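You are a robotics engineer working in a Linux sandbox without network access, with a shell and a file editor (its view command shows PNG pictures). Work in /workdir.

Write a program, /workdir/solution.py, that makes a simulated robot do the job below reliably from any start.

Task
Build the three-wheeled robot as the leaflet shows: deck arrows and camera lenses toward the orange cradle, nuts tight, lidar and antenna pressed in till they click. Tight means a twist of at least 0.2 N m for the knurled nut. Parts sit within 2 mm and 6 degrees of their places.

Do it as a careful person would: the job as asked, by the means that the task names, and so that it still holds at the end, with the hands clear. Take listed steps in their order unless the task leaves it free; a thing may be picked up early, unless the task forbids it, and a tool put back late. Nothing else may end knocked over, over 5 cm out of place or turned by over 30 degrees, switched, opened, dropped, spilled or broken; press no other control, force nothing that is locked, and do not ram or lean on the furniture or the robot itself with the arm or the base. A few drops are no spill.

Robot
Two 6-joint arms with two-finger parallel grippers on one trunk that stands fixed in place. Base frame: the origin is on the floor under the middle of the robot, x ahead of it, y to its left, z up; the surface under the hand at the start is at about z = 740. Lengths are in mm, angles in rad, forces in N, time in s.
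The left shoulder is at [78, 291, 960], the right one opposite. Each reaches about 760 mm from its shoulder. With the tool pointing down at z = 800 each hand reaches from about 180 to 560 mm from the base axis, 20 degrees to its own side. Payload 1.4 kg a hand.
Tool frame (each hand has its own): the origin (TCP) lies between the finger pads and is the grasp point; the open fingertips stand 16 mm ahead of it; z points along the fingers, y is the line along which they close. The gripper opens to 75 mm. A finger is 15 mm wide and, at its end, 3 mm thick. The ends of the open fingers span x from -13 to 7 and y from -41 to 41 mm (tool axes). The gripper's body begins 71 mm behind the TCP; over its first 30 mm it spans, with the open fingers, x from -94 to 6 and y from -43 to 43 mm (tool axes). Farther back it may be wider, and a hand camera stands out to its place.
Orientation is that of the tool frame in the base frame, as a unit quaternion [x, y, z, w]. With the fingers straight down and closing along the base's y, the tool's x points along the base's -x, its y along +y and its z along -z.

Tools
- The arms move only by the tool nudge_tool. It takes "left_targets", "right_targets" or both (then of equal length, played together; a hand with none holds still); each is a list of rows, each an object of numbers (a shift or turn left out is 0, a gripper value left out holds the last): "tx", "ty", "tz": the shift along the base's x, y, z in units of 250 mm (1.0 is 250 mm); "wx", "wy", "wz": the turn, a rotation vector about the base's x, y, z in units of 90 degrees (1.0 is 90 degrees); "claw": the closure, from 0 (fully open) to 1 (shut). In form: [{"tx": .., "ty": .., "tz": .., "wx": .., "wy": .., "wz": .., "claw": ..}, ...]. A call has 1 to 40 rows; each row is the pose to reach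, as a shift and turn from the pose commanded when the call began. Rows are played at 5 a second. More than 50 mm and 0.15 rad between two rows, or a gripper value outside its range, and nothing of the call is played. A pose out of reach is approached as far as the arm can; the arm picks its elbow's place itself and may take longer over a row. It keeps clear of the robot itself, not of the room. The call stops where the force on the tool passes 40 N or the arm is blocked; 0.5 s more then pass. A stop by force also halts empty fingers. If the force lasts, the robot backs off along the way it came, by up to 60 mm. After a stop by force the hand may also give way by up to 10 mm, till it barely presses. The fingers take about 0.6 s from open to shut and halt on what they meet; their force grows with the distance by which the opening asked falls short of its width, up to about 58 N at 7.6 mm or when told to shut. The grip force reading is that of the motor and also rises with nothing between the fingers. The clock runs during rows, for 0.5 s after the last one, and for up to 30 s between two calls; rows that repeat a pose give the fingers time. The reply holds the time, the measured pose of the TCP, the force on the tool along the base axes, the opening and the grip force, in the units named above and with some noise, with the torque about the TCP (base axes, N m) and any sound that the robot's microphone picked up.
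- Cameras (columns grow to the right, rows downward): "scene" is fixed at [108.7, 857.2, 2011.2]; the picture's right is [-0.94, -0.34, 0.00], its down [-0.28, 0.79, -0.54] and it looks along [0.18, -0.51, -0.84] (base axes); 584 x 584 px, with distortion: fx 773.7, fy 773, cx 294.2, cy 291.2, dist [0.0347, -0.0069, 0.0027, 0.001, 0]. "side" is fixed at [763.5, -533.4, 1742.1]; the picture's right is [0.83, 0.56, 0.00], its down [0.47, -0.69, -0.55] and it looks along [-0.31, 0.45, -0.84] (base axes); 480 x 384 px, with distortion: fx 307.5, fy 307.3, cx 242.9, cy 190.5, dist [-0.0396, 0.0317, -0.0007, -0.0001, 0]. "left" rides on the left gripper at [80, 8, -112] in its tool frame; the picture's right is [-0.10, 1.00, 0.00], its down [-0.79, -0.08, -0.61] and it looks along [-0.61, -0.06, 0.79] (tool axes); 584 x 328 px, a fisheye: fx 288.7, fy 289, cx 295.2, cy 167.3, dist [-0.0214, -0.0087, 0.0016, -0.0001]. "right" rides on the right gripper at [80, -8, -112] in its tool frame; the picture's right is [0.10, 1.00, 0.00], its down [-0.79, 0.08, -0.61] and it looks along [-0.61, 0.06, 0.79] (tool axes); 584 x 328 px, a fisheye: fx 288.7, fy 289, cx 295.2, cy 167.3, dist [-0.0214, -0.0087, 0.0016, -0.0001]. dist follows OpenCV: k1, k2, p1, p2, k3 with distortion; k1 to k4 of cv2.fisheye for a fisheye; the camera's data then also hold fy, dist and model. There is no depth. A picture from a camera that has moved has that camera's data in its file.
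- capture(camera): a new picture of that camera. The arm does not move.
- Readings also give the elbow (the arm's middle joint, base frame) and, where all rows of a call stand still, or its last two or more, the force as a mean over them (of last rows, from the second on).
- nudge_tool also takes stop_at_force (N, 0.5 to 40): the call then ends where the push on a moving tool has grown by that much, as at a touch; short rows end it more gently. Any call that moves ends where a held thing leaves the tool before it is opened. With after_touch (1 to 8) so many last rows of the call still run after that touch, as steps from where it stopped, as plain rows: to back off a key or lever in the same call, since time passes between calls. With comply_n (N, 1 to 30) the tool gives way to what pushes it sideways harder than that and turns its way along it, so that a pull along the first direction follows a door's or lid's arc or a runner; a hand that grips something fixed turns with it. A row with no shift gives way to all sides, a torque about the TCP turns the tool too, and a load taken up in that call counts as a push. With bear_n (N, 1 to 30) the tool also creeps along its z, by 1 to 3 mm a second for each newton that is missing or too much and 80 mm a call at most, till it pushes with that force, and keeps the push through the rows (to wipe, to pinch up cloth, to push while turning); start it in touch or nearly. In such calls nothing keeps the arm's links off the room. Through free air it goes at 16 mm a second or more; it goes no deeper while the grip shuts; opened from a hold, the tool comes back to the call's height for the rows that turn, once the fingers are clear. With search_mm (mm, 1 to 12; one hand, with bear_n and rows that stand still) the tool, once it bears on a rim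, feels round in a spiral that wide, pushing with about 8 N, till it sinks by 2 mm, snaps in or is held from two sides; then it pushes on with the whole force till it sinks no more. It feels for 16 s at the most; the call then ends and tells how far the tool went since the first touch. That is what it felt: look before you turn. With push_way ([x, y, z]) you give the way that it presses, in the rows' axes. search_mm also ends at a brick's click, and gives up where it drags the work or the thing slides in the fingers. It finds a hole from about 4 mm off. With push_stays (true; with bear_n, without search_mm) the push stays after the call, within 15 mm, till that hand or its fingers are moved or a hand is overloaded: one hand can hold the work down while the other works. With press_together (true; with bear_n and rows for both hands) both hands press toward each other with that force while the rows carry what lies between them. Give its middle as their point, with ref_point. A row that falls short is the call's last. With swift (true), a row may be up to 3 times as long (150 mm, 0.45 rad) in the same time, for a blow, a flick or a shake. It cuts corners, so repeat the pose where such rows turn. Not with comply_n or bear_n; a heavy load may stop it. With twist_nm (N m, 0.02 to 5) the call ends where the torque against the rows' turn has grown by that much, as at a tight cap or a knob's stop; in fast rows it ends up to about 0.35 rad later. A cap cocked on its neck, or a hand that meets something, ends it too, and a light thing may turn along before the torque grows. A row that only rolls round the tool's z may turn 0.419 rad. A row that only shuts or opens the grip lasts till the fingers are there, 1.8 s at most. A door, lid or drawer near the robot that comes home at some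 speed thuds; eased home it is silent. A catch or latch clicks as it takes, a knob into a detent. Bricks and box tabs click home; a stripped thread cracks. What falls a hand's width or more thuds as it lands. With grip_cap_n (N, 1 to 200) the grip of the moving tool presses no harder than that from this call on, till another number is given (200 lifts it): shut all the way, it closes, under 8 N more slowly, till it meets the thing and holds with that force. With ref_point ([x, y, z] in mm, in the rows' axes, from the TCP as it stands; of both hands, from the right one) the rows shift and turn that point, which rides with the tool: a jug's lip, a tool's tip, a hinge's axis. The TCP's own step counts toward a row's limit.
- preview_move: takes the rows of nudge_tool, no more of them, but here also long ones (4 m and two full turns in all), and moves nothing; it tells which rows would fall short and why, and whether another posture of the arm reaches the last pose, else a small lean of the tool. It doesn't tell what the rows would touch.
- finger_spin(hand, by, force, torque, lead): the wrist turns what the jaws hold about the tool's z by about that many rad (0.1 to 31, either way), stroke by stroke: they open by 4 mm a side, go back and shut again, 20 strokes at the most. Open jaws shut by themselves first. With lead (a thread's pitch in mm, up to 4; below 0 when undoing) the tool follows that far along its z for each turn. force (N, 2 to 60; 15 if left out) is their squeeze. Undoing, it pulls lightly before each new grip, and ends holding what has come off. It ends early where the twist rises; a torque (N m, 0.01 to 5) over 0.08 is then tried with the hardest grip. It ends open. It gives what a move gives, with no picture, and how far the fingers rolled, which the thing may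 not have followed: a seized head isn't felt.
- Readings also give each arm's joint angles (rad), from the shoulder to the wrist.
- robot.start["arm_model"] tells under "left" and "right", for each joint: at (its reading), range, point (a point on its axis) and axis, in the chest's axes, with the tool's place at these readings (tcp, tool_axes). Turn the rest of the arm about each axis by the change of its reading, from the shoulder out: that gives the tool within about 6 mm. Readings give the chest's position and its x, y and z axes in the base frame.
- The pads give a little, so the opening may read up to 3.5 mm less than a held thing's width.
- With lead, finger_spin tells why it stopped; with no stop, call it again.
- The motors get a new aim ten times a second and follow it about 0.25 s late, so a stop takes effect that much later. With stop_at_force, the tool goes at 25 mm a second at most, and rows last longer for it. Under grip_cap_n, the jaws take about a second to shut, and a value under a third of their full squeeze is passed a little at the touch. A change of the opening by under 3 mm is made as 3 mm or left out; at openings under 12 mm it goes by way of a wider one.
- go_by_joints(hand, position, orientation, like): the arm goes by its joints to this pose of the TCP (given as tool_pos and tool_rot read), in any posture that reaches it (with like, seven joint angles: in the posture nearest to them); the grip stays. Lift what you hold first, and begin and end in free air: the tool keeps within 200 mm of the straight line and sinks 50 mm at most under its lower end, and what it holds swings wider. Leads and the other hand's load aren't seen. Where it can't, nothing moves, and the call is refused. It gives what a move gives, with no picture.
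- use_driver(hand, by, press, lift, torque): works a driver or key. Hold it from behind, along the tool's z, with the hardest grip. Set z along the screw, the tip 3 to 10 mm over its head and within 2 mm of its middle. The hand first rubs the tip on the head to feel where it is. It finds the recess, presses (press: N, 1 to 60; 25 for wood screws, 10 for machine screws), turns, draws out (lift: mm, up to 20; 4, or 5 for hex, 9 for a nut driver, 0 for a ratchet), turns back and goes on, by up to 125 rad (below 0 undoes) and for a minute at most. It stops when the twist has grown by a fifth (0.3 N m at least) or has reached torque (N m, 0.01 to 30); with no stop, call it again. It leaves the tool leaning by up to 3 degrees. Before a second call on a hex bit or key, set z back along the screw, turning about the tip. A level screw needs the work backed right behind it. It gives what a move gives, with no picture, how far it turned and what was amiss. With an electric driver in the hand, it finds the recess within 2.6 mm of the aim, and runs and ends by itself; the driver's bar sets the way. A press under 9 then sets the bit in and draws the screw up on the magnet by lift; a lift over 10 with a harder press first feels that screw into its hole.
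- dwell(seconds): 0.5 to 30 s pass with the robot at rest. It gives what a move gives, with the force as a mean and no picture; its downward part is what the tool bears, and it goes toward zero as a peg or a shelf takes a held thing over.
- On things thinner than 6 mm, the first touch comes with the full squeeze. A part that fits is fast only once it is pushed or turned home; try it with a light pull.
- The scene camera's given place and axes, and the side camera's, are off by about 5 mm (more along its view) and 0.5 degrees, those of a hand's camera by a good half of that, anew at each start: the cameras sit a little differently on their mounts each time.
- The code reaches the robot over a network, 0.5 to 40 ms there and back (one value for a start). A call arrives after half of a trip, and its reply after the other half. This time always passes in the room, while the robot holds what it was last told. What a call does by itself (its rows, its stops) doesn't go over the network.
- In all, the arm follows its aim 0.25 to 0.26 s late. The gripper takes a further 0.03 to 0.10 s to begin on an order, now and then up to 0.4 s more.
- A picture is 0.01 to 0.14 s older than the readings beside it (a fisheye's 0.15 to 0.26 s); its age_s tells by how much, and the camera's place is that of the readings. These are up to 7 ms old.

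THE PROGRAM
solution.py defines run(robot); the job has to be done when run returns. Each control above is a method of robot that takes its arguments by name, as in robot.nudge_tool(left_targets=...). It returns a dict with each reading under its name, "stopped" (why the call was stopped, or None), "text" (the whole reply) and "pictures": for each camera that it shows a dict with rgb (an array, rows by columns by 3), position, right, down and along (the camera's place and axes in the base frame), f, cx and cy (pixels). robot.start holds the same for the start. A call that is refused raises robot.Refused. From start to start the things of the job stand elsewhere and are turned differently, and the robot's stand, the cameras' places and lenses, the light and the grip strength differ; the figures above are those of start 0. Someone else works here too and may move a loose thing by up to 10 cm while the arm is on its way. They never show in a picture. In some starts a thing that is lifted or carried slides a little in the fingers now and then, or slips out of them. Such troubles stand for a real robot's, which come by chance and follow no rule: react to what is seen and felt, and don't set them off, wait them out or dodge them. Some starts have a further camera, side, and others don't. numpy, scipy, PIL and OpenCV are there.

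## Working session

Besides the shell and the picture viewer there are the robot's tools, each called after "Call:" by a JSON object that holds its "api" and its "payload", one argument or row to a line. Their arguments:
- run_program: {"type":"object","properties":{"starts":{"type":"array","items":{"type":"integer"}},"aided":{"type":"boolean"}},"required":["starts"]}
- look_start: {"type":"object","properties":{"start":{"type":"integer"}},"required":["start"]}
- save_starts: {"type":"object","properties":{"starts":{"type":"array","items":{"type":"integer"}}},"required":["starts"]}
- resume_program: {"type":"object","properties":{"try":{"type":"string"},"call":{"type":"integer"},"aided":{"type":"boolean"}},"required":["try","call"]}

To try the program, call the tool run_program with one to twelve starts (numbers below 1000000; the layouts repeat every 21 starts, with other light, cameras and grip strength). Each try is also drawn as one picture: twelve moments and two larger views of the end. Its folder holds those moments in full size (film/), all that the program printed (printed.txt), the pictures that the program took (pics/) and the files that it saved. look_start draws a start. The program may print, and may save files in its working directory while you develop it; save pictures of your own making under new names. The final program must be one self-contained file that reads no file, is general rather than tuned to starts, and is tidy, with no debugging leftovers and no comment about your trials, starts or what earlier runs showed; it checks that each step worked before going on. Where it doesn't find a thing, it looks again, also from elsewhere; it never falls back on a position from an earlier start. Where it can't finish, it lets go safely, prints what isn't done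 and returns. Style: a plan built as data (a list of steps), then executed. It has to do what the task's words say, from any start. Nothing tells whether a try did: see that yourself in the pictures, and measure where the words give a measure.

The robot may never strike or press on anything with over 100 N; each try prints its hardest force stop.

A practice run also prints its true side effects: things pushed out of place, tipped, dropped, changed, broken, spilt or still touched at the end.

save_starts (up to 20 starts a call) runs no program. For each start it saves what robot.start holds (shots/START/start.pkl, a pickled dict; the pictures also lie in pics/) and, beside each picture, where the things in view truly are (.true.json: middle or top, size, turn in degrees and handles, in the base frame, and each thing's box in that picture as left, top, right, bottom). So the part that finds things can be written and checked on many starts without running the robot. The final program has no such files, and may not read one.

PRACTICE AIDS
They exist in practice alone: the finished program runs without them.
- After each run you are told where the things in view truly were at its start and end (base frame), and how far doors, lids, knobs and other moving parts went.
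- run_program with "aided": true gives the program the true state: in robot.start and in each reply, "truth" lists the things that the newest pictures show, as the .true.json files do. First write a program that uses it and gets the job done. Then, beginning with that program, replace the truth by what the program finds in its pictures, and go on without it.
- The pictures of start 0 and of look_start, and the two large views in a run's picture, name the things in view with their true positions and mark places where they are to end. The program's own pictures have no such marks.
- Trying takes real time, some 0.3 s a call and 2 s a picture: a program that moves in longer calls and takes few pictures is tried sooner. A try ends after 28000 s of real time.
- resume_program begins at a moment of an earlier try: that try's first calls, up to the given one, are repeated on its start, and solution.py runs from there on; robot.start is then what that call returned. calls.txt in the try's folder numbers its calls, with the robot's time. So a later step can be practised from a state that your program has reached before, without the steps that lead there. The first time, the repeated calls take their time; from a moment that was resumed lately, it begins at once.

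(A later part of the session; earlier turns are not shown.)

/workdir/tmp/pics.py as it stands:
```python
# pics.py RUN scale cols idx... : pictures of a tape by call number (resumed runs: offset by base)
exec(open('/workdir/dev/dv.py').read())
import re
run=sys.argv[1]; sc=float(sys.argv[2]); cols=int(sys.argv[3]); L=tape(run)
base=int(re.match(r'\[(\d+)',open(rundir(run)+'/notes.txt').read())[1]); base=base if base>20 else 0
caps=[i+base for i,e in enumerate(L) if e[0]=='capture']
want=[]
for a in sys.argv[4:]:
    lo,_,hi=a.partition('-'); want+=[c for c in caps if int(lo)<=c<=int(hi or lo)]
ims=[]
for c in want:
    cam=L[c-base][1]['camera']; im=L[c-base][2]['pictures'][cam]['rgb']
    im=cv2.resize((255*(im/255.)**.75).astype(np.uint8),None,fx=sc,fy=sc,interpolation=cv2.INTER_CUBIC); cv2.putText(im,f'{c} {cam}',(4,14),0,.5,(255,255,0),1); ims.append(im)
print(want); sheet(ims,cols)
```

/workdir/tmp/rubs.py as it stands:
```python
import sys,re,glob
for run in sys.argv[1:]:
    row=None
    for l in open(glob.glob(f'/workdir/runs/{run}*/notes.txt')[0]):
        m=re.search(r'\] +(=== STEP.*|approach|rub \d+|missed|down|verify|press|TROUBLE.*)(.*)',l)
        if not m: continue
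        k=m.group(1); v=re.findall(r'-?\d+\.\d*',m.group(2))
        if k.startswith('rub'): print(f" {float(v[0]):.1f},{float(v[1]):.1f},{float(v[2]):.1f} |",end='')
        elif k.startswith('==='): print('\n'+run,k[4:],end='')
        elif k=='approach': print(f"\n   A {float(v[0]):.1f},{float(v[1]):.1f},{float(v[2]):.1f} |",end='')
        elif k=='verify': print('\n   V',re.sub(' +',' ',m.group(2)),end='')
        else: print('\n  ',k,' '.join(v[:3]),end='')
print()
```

```bash
cd /workdir; W=190 ./n 026 " rub " | head -150; python tmp/rubs.py 026 | grep "A " | cut -c1-400
```

```text
/workdir/runs/026_start14
[42 5s] probe [0.32 0.66 0.92 0.69 0.75 0.75]
[43 6s] probe [-0.34 -0.88 -1.17 -0.85 -1.03 -0.75]
[44 6s] reset False [ 0.1 -0.01 0.1 -0.01 0.13 0.01]
[45 7s] probe [0.52 0.84 0.56 0.91 0.87 1.04]
[46 8s] probe [-0.36 -0.76 -1.1 -1.01 -1.05 -0.91]
[46 8s] === STEP 17
[46 8s] plan lidar direct 0.43 best 0.43 pick 0.35 seat 0.43
[46 8s] move right 46.20 True [ 467.18 -256.52 762.23] [-34.64 52.03 77.08 50.56 2.34 60.52] [ 0.11 40.58 93.12 47.14 0.4 75.27]
[53 15s] pick miss [0.69 0.02 1.26 0.01 0.08 0.36] above 29.84 opening 62.20
[55 16s] gripped 47.10 46.20 50.40
[67 32s] approach [-2.37 0.4 4.24 0.23 3.86 -0.01] lean [ 0.01 3.82 -0. ]
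[79 49s] down [-0.07 1.55 -4.88 -0.06 -0.07 0. ] 3.42 to 2.00
[87 61s] press 5 [ 466.12 -254.85 820.29] F (0.40 -0.10 8.00) (0.05 0.08 0.02) lag [-0.1 2.45 1.48 -0.94 1.75 0.05] 0
[88 62s] press 11 [ 465.71 -254.66 818.98] F (-1.10 -0.30 13.50) (0.02 0.09 0.05) lag [-0.16 3.94 2.32 -1.12 3.02 0.03] 0
[89 63s] TEXT (heard: snap)
[89 63s] press 17 [ 465.35 -254.86 817.18] F (-0.60 0.10 19.60) (0.08 0.08 0.02) lag [-0.19 5.37 3.16 -1.24 4.23 0.01] 0
[90 64s] press 23 [ 464.3 -255.46 815.22] F (-1.00 -0.40 23.70) (0.06 0.13 0.03) lag [-0.03 6.8 3.93 -1.45 5.6 0.03] 0
[91 65s] press 28 [ 462.73 -255.81 812.5 ] F (0.70 -0.60 27.60) (0.11 0.13 0.00) lag [-0.03 7.88 4.49 -1.6 6.65 0.02] 0
[92 66s] press 32 [ 461.55 -255.35 809.22] F (1.90 -0.60 30.20) (0.10 0.13 0.01) lag [-0.1 8.46 5.13 -1.79 7.56 0. ] 0
[93 67s] press 35 [ 461.73 -255.57 808.84] F (1.60 0.50 33.50) (0.13 0.13 0.03) lag [-0.08 9.23 5.58 -1.85 8.23 -0.01] 0
[95 70s] TROUBLE the lidar does not click
[95 71s] plan lidar direct 0.99 best 0.99 pick 0.91 seat 0.43
[95 71s] move right 46.20 True [ 467.18 -256.61 762.19] [ 12.59 39.85 94.12 46.89 0.08 -78.71] [ 0.61 42.63 89.44 48.75 0.28 60.73]
[102 78s] pick miss [-0.62 1.09 0.22 -0.08 -0.1 -0.06] above 28.91 opening 62.20
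[105 80s] gripped 48.60 46.20 49.90
[106 82s] down [ 0.09 0.28 -7.54 0.01 -0.02 0. ] 0.76 to 2.00
[113 88s] press 5 [ 466.77 -252.86 819.52] F (0.70 -0.30 9.30) (0.00 0.09 -0.03) lag [ 0.02 2.44 1.48 -0.99 -1.87 -0.02] 0
[114 89s] press 11 [ 466.17 -252.92 818.51] F (-2.80 -1.20 12.60) (-0.01 0.07 -0.03) lag [ 0.04 3.96 2.35 -1.36 -3.31 -0.01] 0
[115 90s] press 17 [ 466.32 -252.66 817.17] F (1.50 -0.50 18.70) (0.02 0.14 0.02) lag [ 0.05 5.39 3.29 -1.59 -4.76 -0.02] 0
[116 91s] press 23 [ 465.29 -253.03 815.58] F (0.10 -0.30 25.00) (-0.09 0.14 -0.05) lag [ 0.11 6.91 4.01 -1.85 -6.19 -0.01] 0
[117 92s] press 28 [ 463.26 -252.78 811.65] F (0.60 -0.20 28.00) (-0.09 0.06 -0.01) lag [ 0.02 7.78 4.59 -2.08 -7.45 -0.03] 0
[118 93s] press 32 [ 462.53 -252.87 809.53] F (0.20 -1.20 30.20) (-0.10 0.11 0.03) lag [ 0.03 8.53 5.22 -2.33 -8.44 -0.02] 0
[119 94s] press 35 [ 462.37 -252.71 808.98] F (-1.40 -0.90 32.90) (-0.13 0.09 -0.04) lag [ 0. 9.3 5.62 -2.43 -9.2 -0.03] 0
[121 98s] TROUBLE the lidar does not click
[121 98s] GAVE UP the lidar could not be fitted
[121 98s] checkpoint 
[121 98s] === STEP 16
[121 99s] plan antenna direct 0.41 best 0.41 pick 0.33 seat 0.41
[121 99s] move right 8.30 True [ 493.99 -308.44 766.39] [-22.22 55.44 67.78 59.63 -6.62 73.27] [-9.47 48.19 78.28 57.05 -6.44 68.09]
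[128 108s] pick miss [-0.99 -1.66 1.77 0.22 -0.08 0.08] above 37.00 opening 24.30
[131 110s] TROUBLE the fingers do not get down beside the antenna
[133 113s] plan antenna direct 0.84 best 0.84 pick 0.75 seat 0.41
[133 113s] move right 8.30 True [ 493.97 -309.13 766.44] [-16.77 49.92 74.99 56.44 7.9 93.45] [ 1.54 41.96 86.34 51.9 -7.17 -85.55]
[142 122s] pick miss [ 0.47 0.91 -1.39 -0.33 0.08 -0.16] above 37.00 opening 24.30
[147 125s] gripped 8.20 8.30 49.90
[159 146s] approach [-2.65 0.5 4.5 0.32 4.75 -0.01] lean [ 0.23 4.47 -0. ]
[179 189s] down [ 0.95 1.35 -3.33 0.05 -0.11 0. ] 4.67 to 2.00
[182 199s] press 5 [ 494.31 -307.75 807.5 ] F (1.00 -0.70 6.70) (-0.05 0.08 -0.01) lag [ 0.02 2.52 1.52 0.16 -1.23 -0.05] 0
[183 200s] press 11 [ 493.97 -307.67 806.27] F (2.10 0.00 14.30) (-0.05 0.13 -0.05) lag [ 0.01 4.11 2.38 0.31 -1.63 -0.05] 0
[184 202s] TEXT (heard: snap)
[184 202s] press 17 [ 493.45 -307.9 804.47] F (0.00 0.10 17.60) (-0.12 0.20 -0.03) lag [ 0.09 5.59 3.27 0.42 -2.06 0.01] 0
[185 204s] press 23 [ 492.95 -308.11 803.16] F (-1.40 0.80 23.40) (-0.10 0.13 -0.04) lag [ 0.12 7.14 4.26 0.4 -2.46 -0.01] 0
[186 205s] press 28 [ 490.27 -308.15 799.33] F (-1.00 0.30 26.20) (-0.10 0.12 -0.04) lag [ 0.12 8.19 4.8 0.39 -2.81 -0. ] 0
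[187 207s] press 32 [ 489.74 -308.14 796.36] F (2.70 -0.90 30.20) (-0.11 0.21 -0.02) lag [ 0.11 8.94 5.45 0.55 -3.08 -0.02] 0
[188 209s] press 35 [ 489.47 -307.56 795.67] F (1.70 -1.00 31.50) (-0.08 0.18 -0.04) lag [ 0.03 9.71 5.94 0.53 -3.3 -0.01] 0
[192 215s] TROUBLE the antenna does not click
[192 215s] GAVE UP the antenna could not be fitted
[192 216s] checkpoint 
[192 216s] === STEP 18
[195 220s] face 1.00 1.17 0.63 [139.26 19.88 172.69]
[195 220s] plan stereo direct 0.43 best 0.43 pick 0.28 seat 0.42
[195 220s] move right 22.60 True [ 408.57 -252.61 755.89] [ -6.54 18.01 142.5 22.1 7.42 -86.43] [ 18.4 34.93 108.43 40.35 6.9 -68.44]
[198 223s] relocate (stereo) ([ 289.5 -390.65 737.98])
[207 234s] face 1.00 0.85 0.65 [141.94 5.1 164.43]
[207 234s] plan stereo direct 0.45 best 0.45 pick 0.28 seat 0.41
[207 234s] move right 22.60 True [ 408.46 -254.08 755.92] [-16.88 21.13 137.34 23.45 -7.41 83.86] [ -3.64 30.43 116.13 34.67 -7.39 87.9 ]
[214 241s] pick miss [-0.36 -1.13 -0.06 0.2 -0.05 0.14] above 20.07 opening 38.60
[216 242s] gripped 23.30 22.60 49.70
[228 263s] approach [-3.49 0.14 7.41 -1.21 4.24 0.12] lean [-1.3 4.09 0. ]
[238 280s] down [-1.81 5.21 -0.29 1.51 0.56 0.37] 6.71 to 0.00
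[245 291s] down [-1.76 -1.21 -2.23 0.58 0.76 -0.58] 4.77 to 0.00
[252 303s] down [ 0.11 -1.41 -1.99 1.01 0.52 -0.78] 5.01 to 0.00
[264 317s] verify (0.81 0.73) [-1.5 0.53 0.56 0.59 2.67 0.05]
[264 318s] checkpoint 
[264 318s] === STEP 13
[264 318s] plan nut direct 2.33 best 2.33 pick 2.02 seat 1.52
[264 318s] move right 26.20 True [488.18 -21.81 864.72] [ -11.08 37.87 106.56 39.14 -13.2 -101.16] [33.49 53.32 48.67 63.9 0.44 3.5 ]
[272 329s] pick miss [-0.46 1.16 0.4 0.15 -0.3 -0.04] above 18.20 opening 37.20
[276 331s] gripped 25.70 26.20 50.20
[288 347s] approach [-1.29 0.2 2.11 2. -3.28 -0. ] lean [ 1.91 -3.31 -0. ]
[296 354s] verify (0.93 0.81) [-0.23 -0.07 0.42 0.19 1.15 -0. ]
[304 362s] pick miss [ 0.01 -0.03 0.85 0.08 -0.04 0.2 ] above 26.05 opening 42.20
[306 366s] turned 0 10 -0.06 M (-0.02 0.12 0.09) F (-6.70 -5.80 -0.60) 26.20 13.80 lag [ 0.34 2.32 -2.52 2.44 1.56 2.28] off [ 1.61 1.71 -0.26]
[308 372s] turned 1 10 -0.02 M (0.00 0.12 0.07) F (-7.50 -6.10 0.00) 25.80 14.30 lag [ 0.41 1.21 -0.66 1.17 1.07 2.3 ] off [-0.02 1.61 1.42]
[310 378s] turned 2 10 0.04 M (-0.01 0.15 0.12) F (-5.10 -5.90 0.20) 25.80 14.80 lag [ 0.39 1.3 -0.55 1.04 1.43 2.39] off [ 0.72 1.8 -0.06]
[313 382s] height 4.80
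[314 385s] turned 3 10 -0.05 M (0.01 0.11 0.04) F (-5.80 -5.80 0.90) 26.00 14.40 lag [ 0.32 2.01 -1.72 1.79 2.03 2.31] off [ 3.08 2.64 -1.13]
[316 391s] turned 4 10 0.03 M (-0.01 0.11 0.11) F (-3.40 -3.90 -0.30) 26.00 14.20 lag [ 0.41 1.16 -0.27 0.98 1.69 2.5 ] off [ 1.14 2.4 -0.22]
[318 397s] turned 5 10 0.04 M (-0.01 0.18 0.13) F (-4.70 -3.30 0.60) 25.80 14.70 lag [ 0.35 1.41 -0.89 1.25 1.56 1.98] off [1.63 1.95 0.21]
[321 401s] height 3.30
[322 404s] turned 6 10 -0.05 M (-0.05 0.18 0.05) F (-6.30 -6.20 -0.40) 25.80 14.70 lag [ 0.32 1.9 -1.54 1.55 1.57 2.35] off [ 0.64 1.58 -0.48]
[324 410s] turned 7 10 -0.01 M (0.01 0.12 0.08) F (-6.60 -6.00 -0.10) 25.80 14.90 lag [ 0.42 0.94 -0.32 0.91 1.46 2.42] off [1.3 1.56 1.85]
[326 417s] turned 8 10 0.05 M (-0.01 0.12 0.13) F (-7.00 -6.40 0.40) 25.80 15.30 lag [ 0.45 2.12 -1.82 1.87 1.66 2.61] off [ 0.43 1.35 -1.22]
[329 420s] height 2.05
[330 425s] turned 9 10 -0.02 M (0.03 0.17 0.07) F (-1.90 -1.90 0.90) 25.80 14.40 lag [0.41 1.15 0.07 0.46 1.7 2.56] off [ 0.17 1.96 -1.22]
[332 431s] turned 10 10 -0.02 M (0.02 0.14 0.06) F (-5.10 -5.20 0.90) 25.80 14.30 lag [ 0.5 1.31 -0.57 0.94 1.83 2.11] off [ 1.04 1.52 -0.04]
[334 438s] turned 11 10 0.00 M (0.00 0.15 0.08) F (-3.80 -2.90 -0.10) 25.80 14.80 lag [ 0.46 1.6 -1.03 1.34 1.87 2.6 ] off [ 1.21 1.58 -0.5 ]
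[337 441s] height 0.75
[338 445s] turned 12 10 0.02 M (-0.04 0.16 0.10) F (-6.70 -5.40 -0.50) 25.80 14.60 lag [ 0.39 1.36 -0.68 0.92 1.99 2.69] off [ 1.85 1.52 -0.25]
[340 449s] creep 1 0.29 M (0.03 -0.02 0.12)
[341 450s] creep 2 0.25 M (0.04 0.09 0.07)
[342 451s] creep 3 0.21 M (-0.02 -0.05 0.09)
[343 452s] creep 4 0.17 M (-0.09 0.04 0.11)
[344 453s] creep 5 0.13 M (-0.04 0.12 0.09)
[345 455s] creep 6 0.08 M (0.07 0.00 0.11)
[346 456s] creep 7 0.04 M (0.02 0.02 0.12)
[347 457s] creep 8 0.00 M (0.01 0.12 0.13)
[348 458s] creep 9 -0.04 M (0.02 0.12 0.09)
[349 459s] turned 13 10 0.02 M (0.19 -0.09 0.10) F (-6.70 -4.90 -0.80) 25.80 14.80 lag [ 0.48 1.55 -1.24 1.83 2.08 4.58] off [1.89 1.34 0.7 ]
[351 462s] creep 1 -0.12 M (0.07 0.00 0.08)
[352 464s] creep 2 -0.17 M (0.02 0.04 0.11)
[353 465s] turned 14 3 0.15 M (-0.01 0.00 0.23) F (7.10 2.40 0.50) 25.80 14.50 lag [ 0.61 -1.96 1.32 -2.2 2.08 4.86] off [ 0.83 0.25 -2.86]
[356 467s] height 0.08
[357 469s] turned 15 1 0.15 M (0.03 -0.06 0.23) F (8.60 2.80 -0.20) 25.70 27.40 lag [ 0.51 -2.23 0.97 -1.15 1.6 3.01] off [-0.76 -0.06 0.37]
[359 472s] turned 16 1 0.25 M (-0.01 0.09 0.33) F (8.50 3.30 1.20) 25.80 47.90 lag [ 0.55 -2.49 1.58 -1.82 1.27 3.24] off [ 0.74 -0.21 -0.38]
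[361 474s] turned 17 1 0.41 M (-0.01 0.05 0.49) F (6.90 4.20 0.10) 26.00 50.50 lag [ 0.36 -2.3 1.33 -1.67 1.16 4.2 ] off [-0.31 -0.04 -0.31]
[364 476s] height 0.09
[365 478s] turned 18 1 0.38 M (0.03 0.03 0.46) F (8.00 2.40 0.20) 26.20 49.70 lag [ 0.44 -2.45 1.43 -2.09 0.98 4.72] off [ 1.35 0.08 -0.29]
[366 479s] dwell (0.39 26.00 49.80 [ 0.41 -2.45 1.43 -1.81 0.81 3.23])
[367 481s] dwell (0.35 26.00 49.60 [ 0.39 -2.41 1.33 -1.7 0.72 3.22])
[368 483s] dwell (0.35 26.00 49.70 [ 0.39 -2.36 1.3 -1.7 0.7 3.13])
[370 485s] regrip (-0.07 25.50 49.60 [-0.33 0.51 0.63 -0.34 -1.11 -0.69])
[371 486s] fwd 2.50 (0.54 25.70 50.00 [ 0.52 -2.4 1.2 -1.3 1.33 3.26])
[372 488s] fwd 5.00 (0.72 25.70 49.50 [ 0.42 -2.25 0.93 -1.34 1.23 4.75])
[373 489s] fwd 7.50 (0.73 25.80 49.80 [ 0.37 -2.43 1.31 -1.77 1.09 5.45])
[374 490s] fwd 10.00 (0.62 25.80 50.20 [ 0.35 -2.75 1.94 -2.32 1. 5.05])
[375 491s] fwd 12.50 (0.59 26.00 50.60 [ 0.44 -2.36 1.29 -1.88 0.86 4.65])
[376 492s] fwd 15.00 (0.51 26.20 50.70 [ 0.44 -2.5 1.54 -2.23 0.95 5.34])
[377 493s] fwd 17.50 (0.40 26.00 50.10 [ 0.38 -2.77 2.03 -2.3 0.76 3.84])
[378 494s] fwd 20.00 (0.34 25.80 50.10 [ 0.38 -2.42 1.36 -1.55 0.87 3.11])
[380 496s] regrip (0.16 26.00 50.00 [ 0.46 -2.07 1.04 -1.32 1.1 0.96])
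[381 498s] back 2.50 (-0.16 26.00 50.50 [-0.42 1.27 -0.87 0.48 -0.87 -1.55])
[382 499s] back 5.00 (-0.40 26.00 49.70 [-0.52 1.12 -0.58 0.36 -1.19 -2.36])
[383 500s] back 7.50 (-0.33 26.00 49.60 [-0.53 1. -0.35 0.29 -1.35 -2.82])
[384 501s] back 10.00 (-0.37 26.00 50.80 [-0.65 -2.28 1.27 1. -0.87 -2.74])
[385 502s] back 12.50 (-0.37 26.00 49.60 [-0.65 1.21 -0.81 1. -0.91 -2.89])
[386 504s] back 15.00 (-0.34 26.00 49.60 [-0.67 0.98 -0.33 0.57 -0.96 -2.63])
[387 505s] back 17.50 (-0.32 26.00 50.40 [-0.6 -2.31 1.31 0.93 -0.83 -2.59])
[388 506s] back 20.00 (-0.27 26.00 50.10 [-0.6 1.25 -0.86 0.92 -0.86 -2.32])
[389 507s] back 22.50 (-0.24 26.00 50.10 [-0.62 1.06 -0.5 0.58 -0.91 -2.19])
[390 508s] back 25.00 (-0.23 26.00 49.50 [-0.63 -2.26 -0.22 0.92 -1.13 -2.43])
[391 509s] back 27.50 (-0.16 26.00 49.60 [-0.64 1. -0.41 0.51 -1.27 -2.27])
[392 510s] back 30.00 (-0.18 26.00 49.70 [-0.55 -2.34 1.21 0.79 -1.14 -2.13])
[397 514s] verify (0.70) [-0.03 0.49 -0.4 -0.1 0.14 0. ]
[397 516s] checkpoint 
   A -2.4,0.4,4.2 | -3.5,2.5,0.4 | -3.9,0.6,0.5 | -3.3,1.6,0.5 | -2.6,-2.8,0.7 | -2.1,4.4,0.8 | -1.0,-4.1,0.6 | -0.4,2.9,-0.0 | -0.3,-2.5,-0.4 | -0.2,1.6,-0.5 | -0.1,-4.7,-2.2 | -0.1,3.4,-4.6 |
   A -2.6,0.5,4.5 | -3.5,2.0,1.7 | -2.9,0.7,1.6 | -2.9,2.2,1.6 | -2.9,-0.5,1.4 | -2.9,2.4,1.5 | -2.6,-0.9,1.5 | -2.7,2.9,1.6 | -2.4,-0.9,1.2 | -2.2,5.0,1.7 | -2.1,1.0,1.6 | -1.9,7.4,1.8 | -2.0,3.2,1.6 | -1.0,6.3,1.8 | -0.6,2.0,1.7 | -0.3,7.6,2.0 | -0.2,3.2,1.9 | -0.1,8.9,2.3 | 0.9,-3.3,0.7 | 3.8,8.3,-2.1 |
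   A -3.5,0.1,7.4 | -3.0,1.4,6.5 | -3.0,-0.2,6.4 | -2.8,2.0,6.0 | -2.4,-0.5,6.2 | -1.1,6.5,6.2 | -1.1,-0.2,5.3 | -1.3,8.0,5.1 | -1.0,2.7,5.1 | -2.2,6.4,0.4 |
   A -1.3,0.2,2.1 | -0.3,0.8,-1.0 | -0.3,-0.3,-4.8 |
```

```bash
cd /workdir; sed 's/  */ /g' runs/026*/notes.txt | awk -F'[][ ]' '$2>=192 && $2<=230' | grep -E "stereo|face|reloc|approach|gripped" | cut -c1-175; cat tmp/rp.py | head -30; python tmp/pics.py 026 1.3 2 195,198,207,219,226,227
```

```text
[195 220s] fit right stereo 0.74 157 (2.55 3977.00) moved [-1.59 1.04 0.17 0.04 -0. 0.23] sd [1.87 0.92 0.9 0.27 0.48 0.25]
[195 220s] face 1.00 1.17 0.63 [139.26 19.88 172.69]
[195 220s] plan stereo direct 0.43 best 0.43 pick 0.28 seat 0.42
[198 223s] relocate (stereo) ([ 289.5 -390.65 737.98])
[204 230s] fit right stereo 0.82 135 (2.11 2504.41) moved [-0.15 -1.05 -0.75 -0.39 0.5 -0.66] sd [3.04 3.01 3.15 2. 2. 4. ]
[204 230s] fit right stereo 0.39 14 (4.07 373.87) moved [ 0.19 -0.12 -0.19 0.01 -0.03 0.09] sd [0.51 0.94 1.18 0.53 0.42 0.31]
[204 230s] candidate stereo [ 329. -306.53 740.04] 5735.27 2.37 0.55
[204 230s] fit right stereo 0.81 126 (1.97 2567.94) moved [ 0.32 1.18 -0.01 0.12 0.44 -1.57] sd [3.04 3.01 3.15 2. 2. 4. ]
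[204 230s] fit right stereo 0.68 7 (3.79 409.60) moved [ 0.32 -1.67 -2.06 -0.17 -0.1 -0.22] sd [0.53 1.08 1.23 0.58 0.46 0.36]
[204 230s] candidate stereo [ 328.48 -307.66 740.03] 5738.05 2.34 0.68
[204 230s] fit right stereo 0.83 101 (1.96 2580.75) moved [-0.39 2.13 2.24 0.51 0.25 0.19] sd [3.04 3.01 3.15 2. 2. 4. ]
[204 230s] fit right stereo 0.61 8 (3.76 411.18) moved [ 0.33 -2.31 -2.22 -0.72 -0.48 -0.39] sd [0.59 1.38 1.32 0.73 0.64 0.37]
[204 230s] found stereo [ 329.1 -308.28 738. ]
[207 234s] fit right stereo 0.80 178 (2.73 4591.09) moved [0.2 0.62 0.86 0.55 0.18 0.54] sd [0.47 0.59 0.43 0.62 0.6 0.3 ]
[207 234s] face 1.00 0.85 0.65 [141.94 5.1 164.43]
[207 234s] plan stereo direct 0.45 best 0.45 pick 0.28 seat 0.41
[210 238s] fit right stereo 0.91 94 (0.35 3615.83) moved [ 0.35 -0.12 -0.29 -0.17 -0.01 -0.01] sd [0.34 0.38 0.44 0.34 0.44 0.27]
[213 240s] fit right stereo 0.81 93 (0.16 4775.91) moved [ 0.18 -0.2 -0.06 -0.01 -0.04 0.13] sd [0.28 0.28 0.36 0.28 0.43 0.18]
[216 242s] gripped 23.30 22.60 49.70
[219 246s] fit right stereo 0.90 46 (-0.10 5527.42) moved [0.51 0.31 0.16 0.12 0.24 0.29] sd [1.06 2.74 1.98 3.69 1.68 1.56]
[222 252s] fit right stereo 0.72 46 (1.12 5774.13) moved [-0.59 1.52 6.75 -0.03 0.19 0.47] sd [0.83 2.28 1.94 3.17 1.45 0.68]
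[227 262s] fit right stereo 0.72 35 (0.99 5827.38) moved [-0.33 0.24 0.47 -0.02 -0.37 0.21] sd [0.78 0.66 0.97 1.11 1.41 0.56]
[227 262s] fit left stereo 0.18 115 (0.61 1892.26) moved [-0.89 -0.67 -0.49 -0.1 0.9 -0.03] sd [0.82 0.33 1. 0.35 1.37 0.46]
[228 263s] approach [-3.49 0.14 7.41 -1.21 4.24 0.12] lean [-1.3 4.09 0. ]
# rp.py RUN from to : replays a run with its own code, printing how well each follow ended
import sys,glob,os
RUN,a,b=sys.argv[1],int(sys.argv[2]),int(sys.argv[3])
exec(open('/workdir/dev/dv.py').read())
L=tape(RUN); d=rundir(RUN); os.chdir('/workdir/tmp')
exec(compile(open(d+'/solution.py').read(),'sol','exec')); SAVE=False; ECHO=False
_TAPE=Tape(Replay(L)); _TAPE.slim=lambda r:r
f0=Arm.follow
def follow(s,path,*A,**K):
    aims,ways=s.lead(path); bias,drag=s.bias.copy(),s.drag.copy(); j0=s.joints
    f0(s,path,*A,**K); n=len(_TAPE.log)-1+_TAPE.base
    if a<=n<=b: print(n,s.hand[0],'T' if K.get('touching') or A[1:2]==(True,) else ' ','want',np.degrees(path[-1]-j0).round(1),'err',np.degrees(s.joints-path[-1]).round(1),'xyz',twist_between(s.tool_at(path[-1]),s.tool)[:3].round(1),'lag',np.degrees(s.aim-s.reading).round(1),'bias',np.degrees(bias[1:4]).round(1),'drag',np.degrees(drag[1:4]).round(1),'q2',np.degrees(s.reading[2]).round())
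    if n>b: raise Replay.End()
Arm.follow=follow
try: dev_main(_TAPE)
except Replay.End: passTraceback (most recent call last):
  File "/workdir/tmp/pics.py", line 9, in <module>
    lo,_,hi=a.partition('-'); want+=[c for c in caps if int(lo)<=c<=int(hi or lo)]
                                                        ~~~^^^^
ValueError: invalid literal for int() with base 10: '195,198,207,219,226,227'
```

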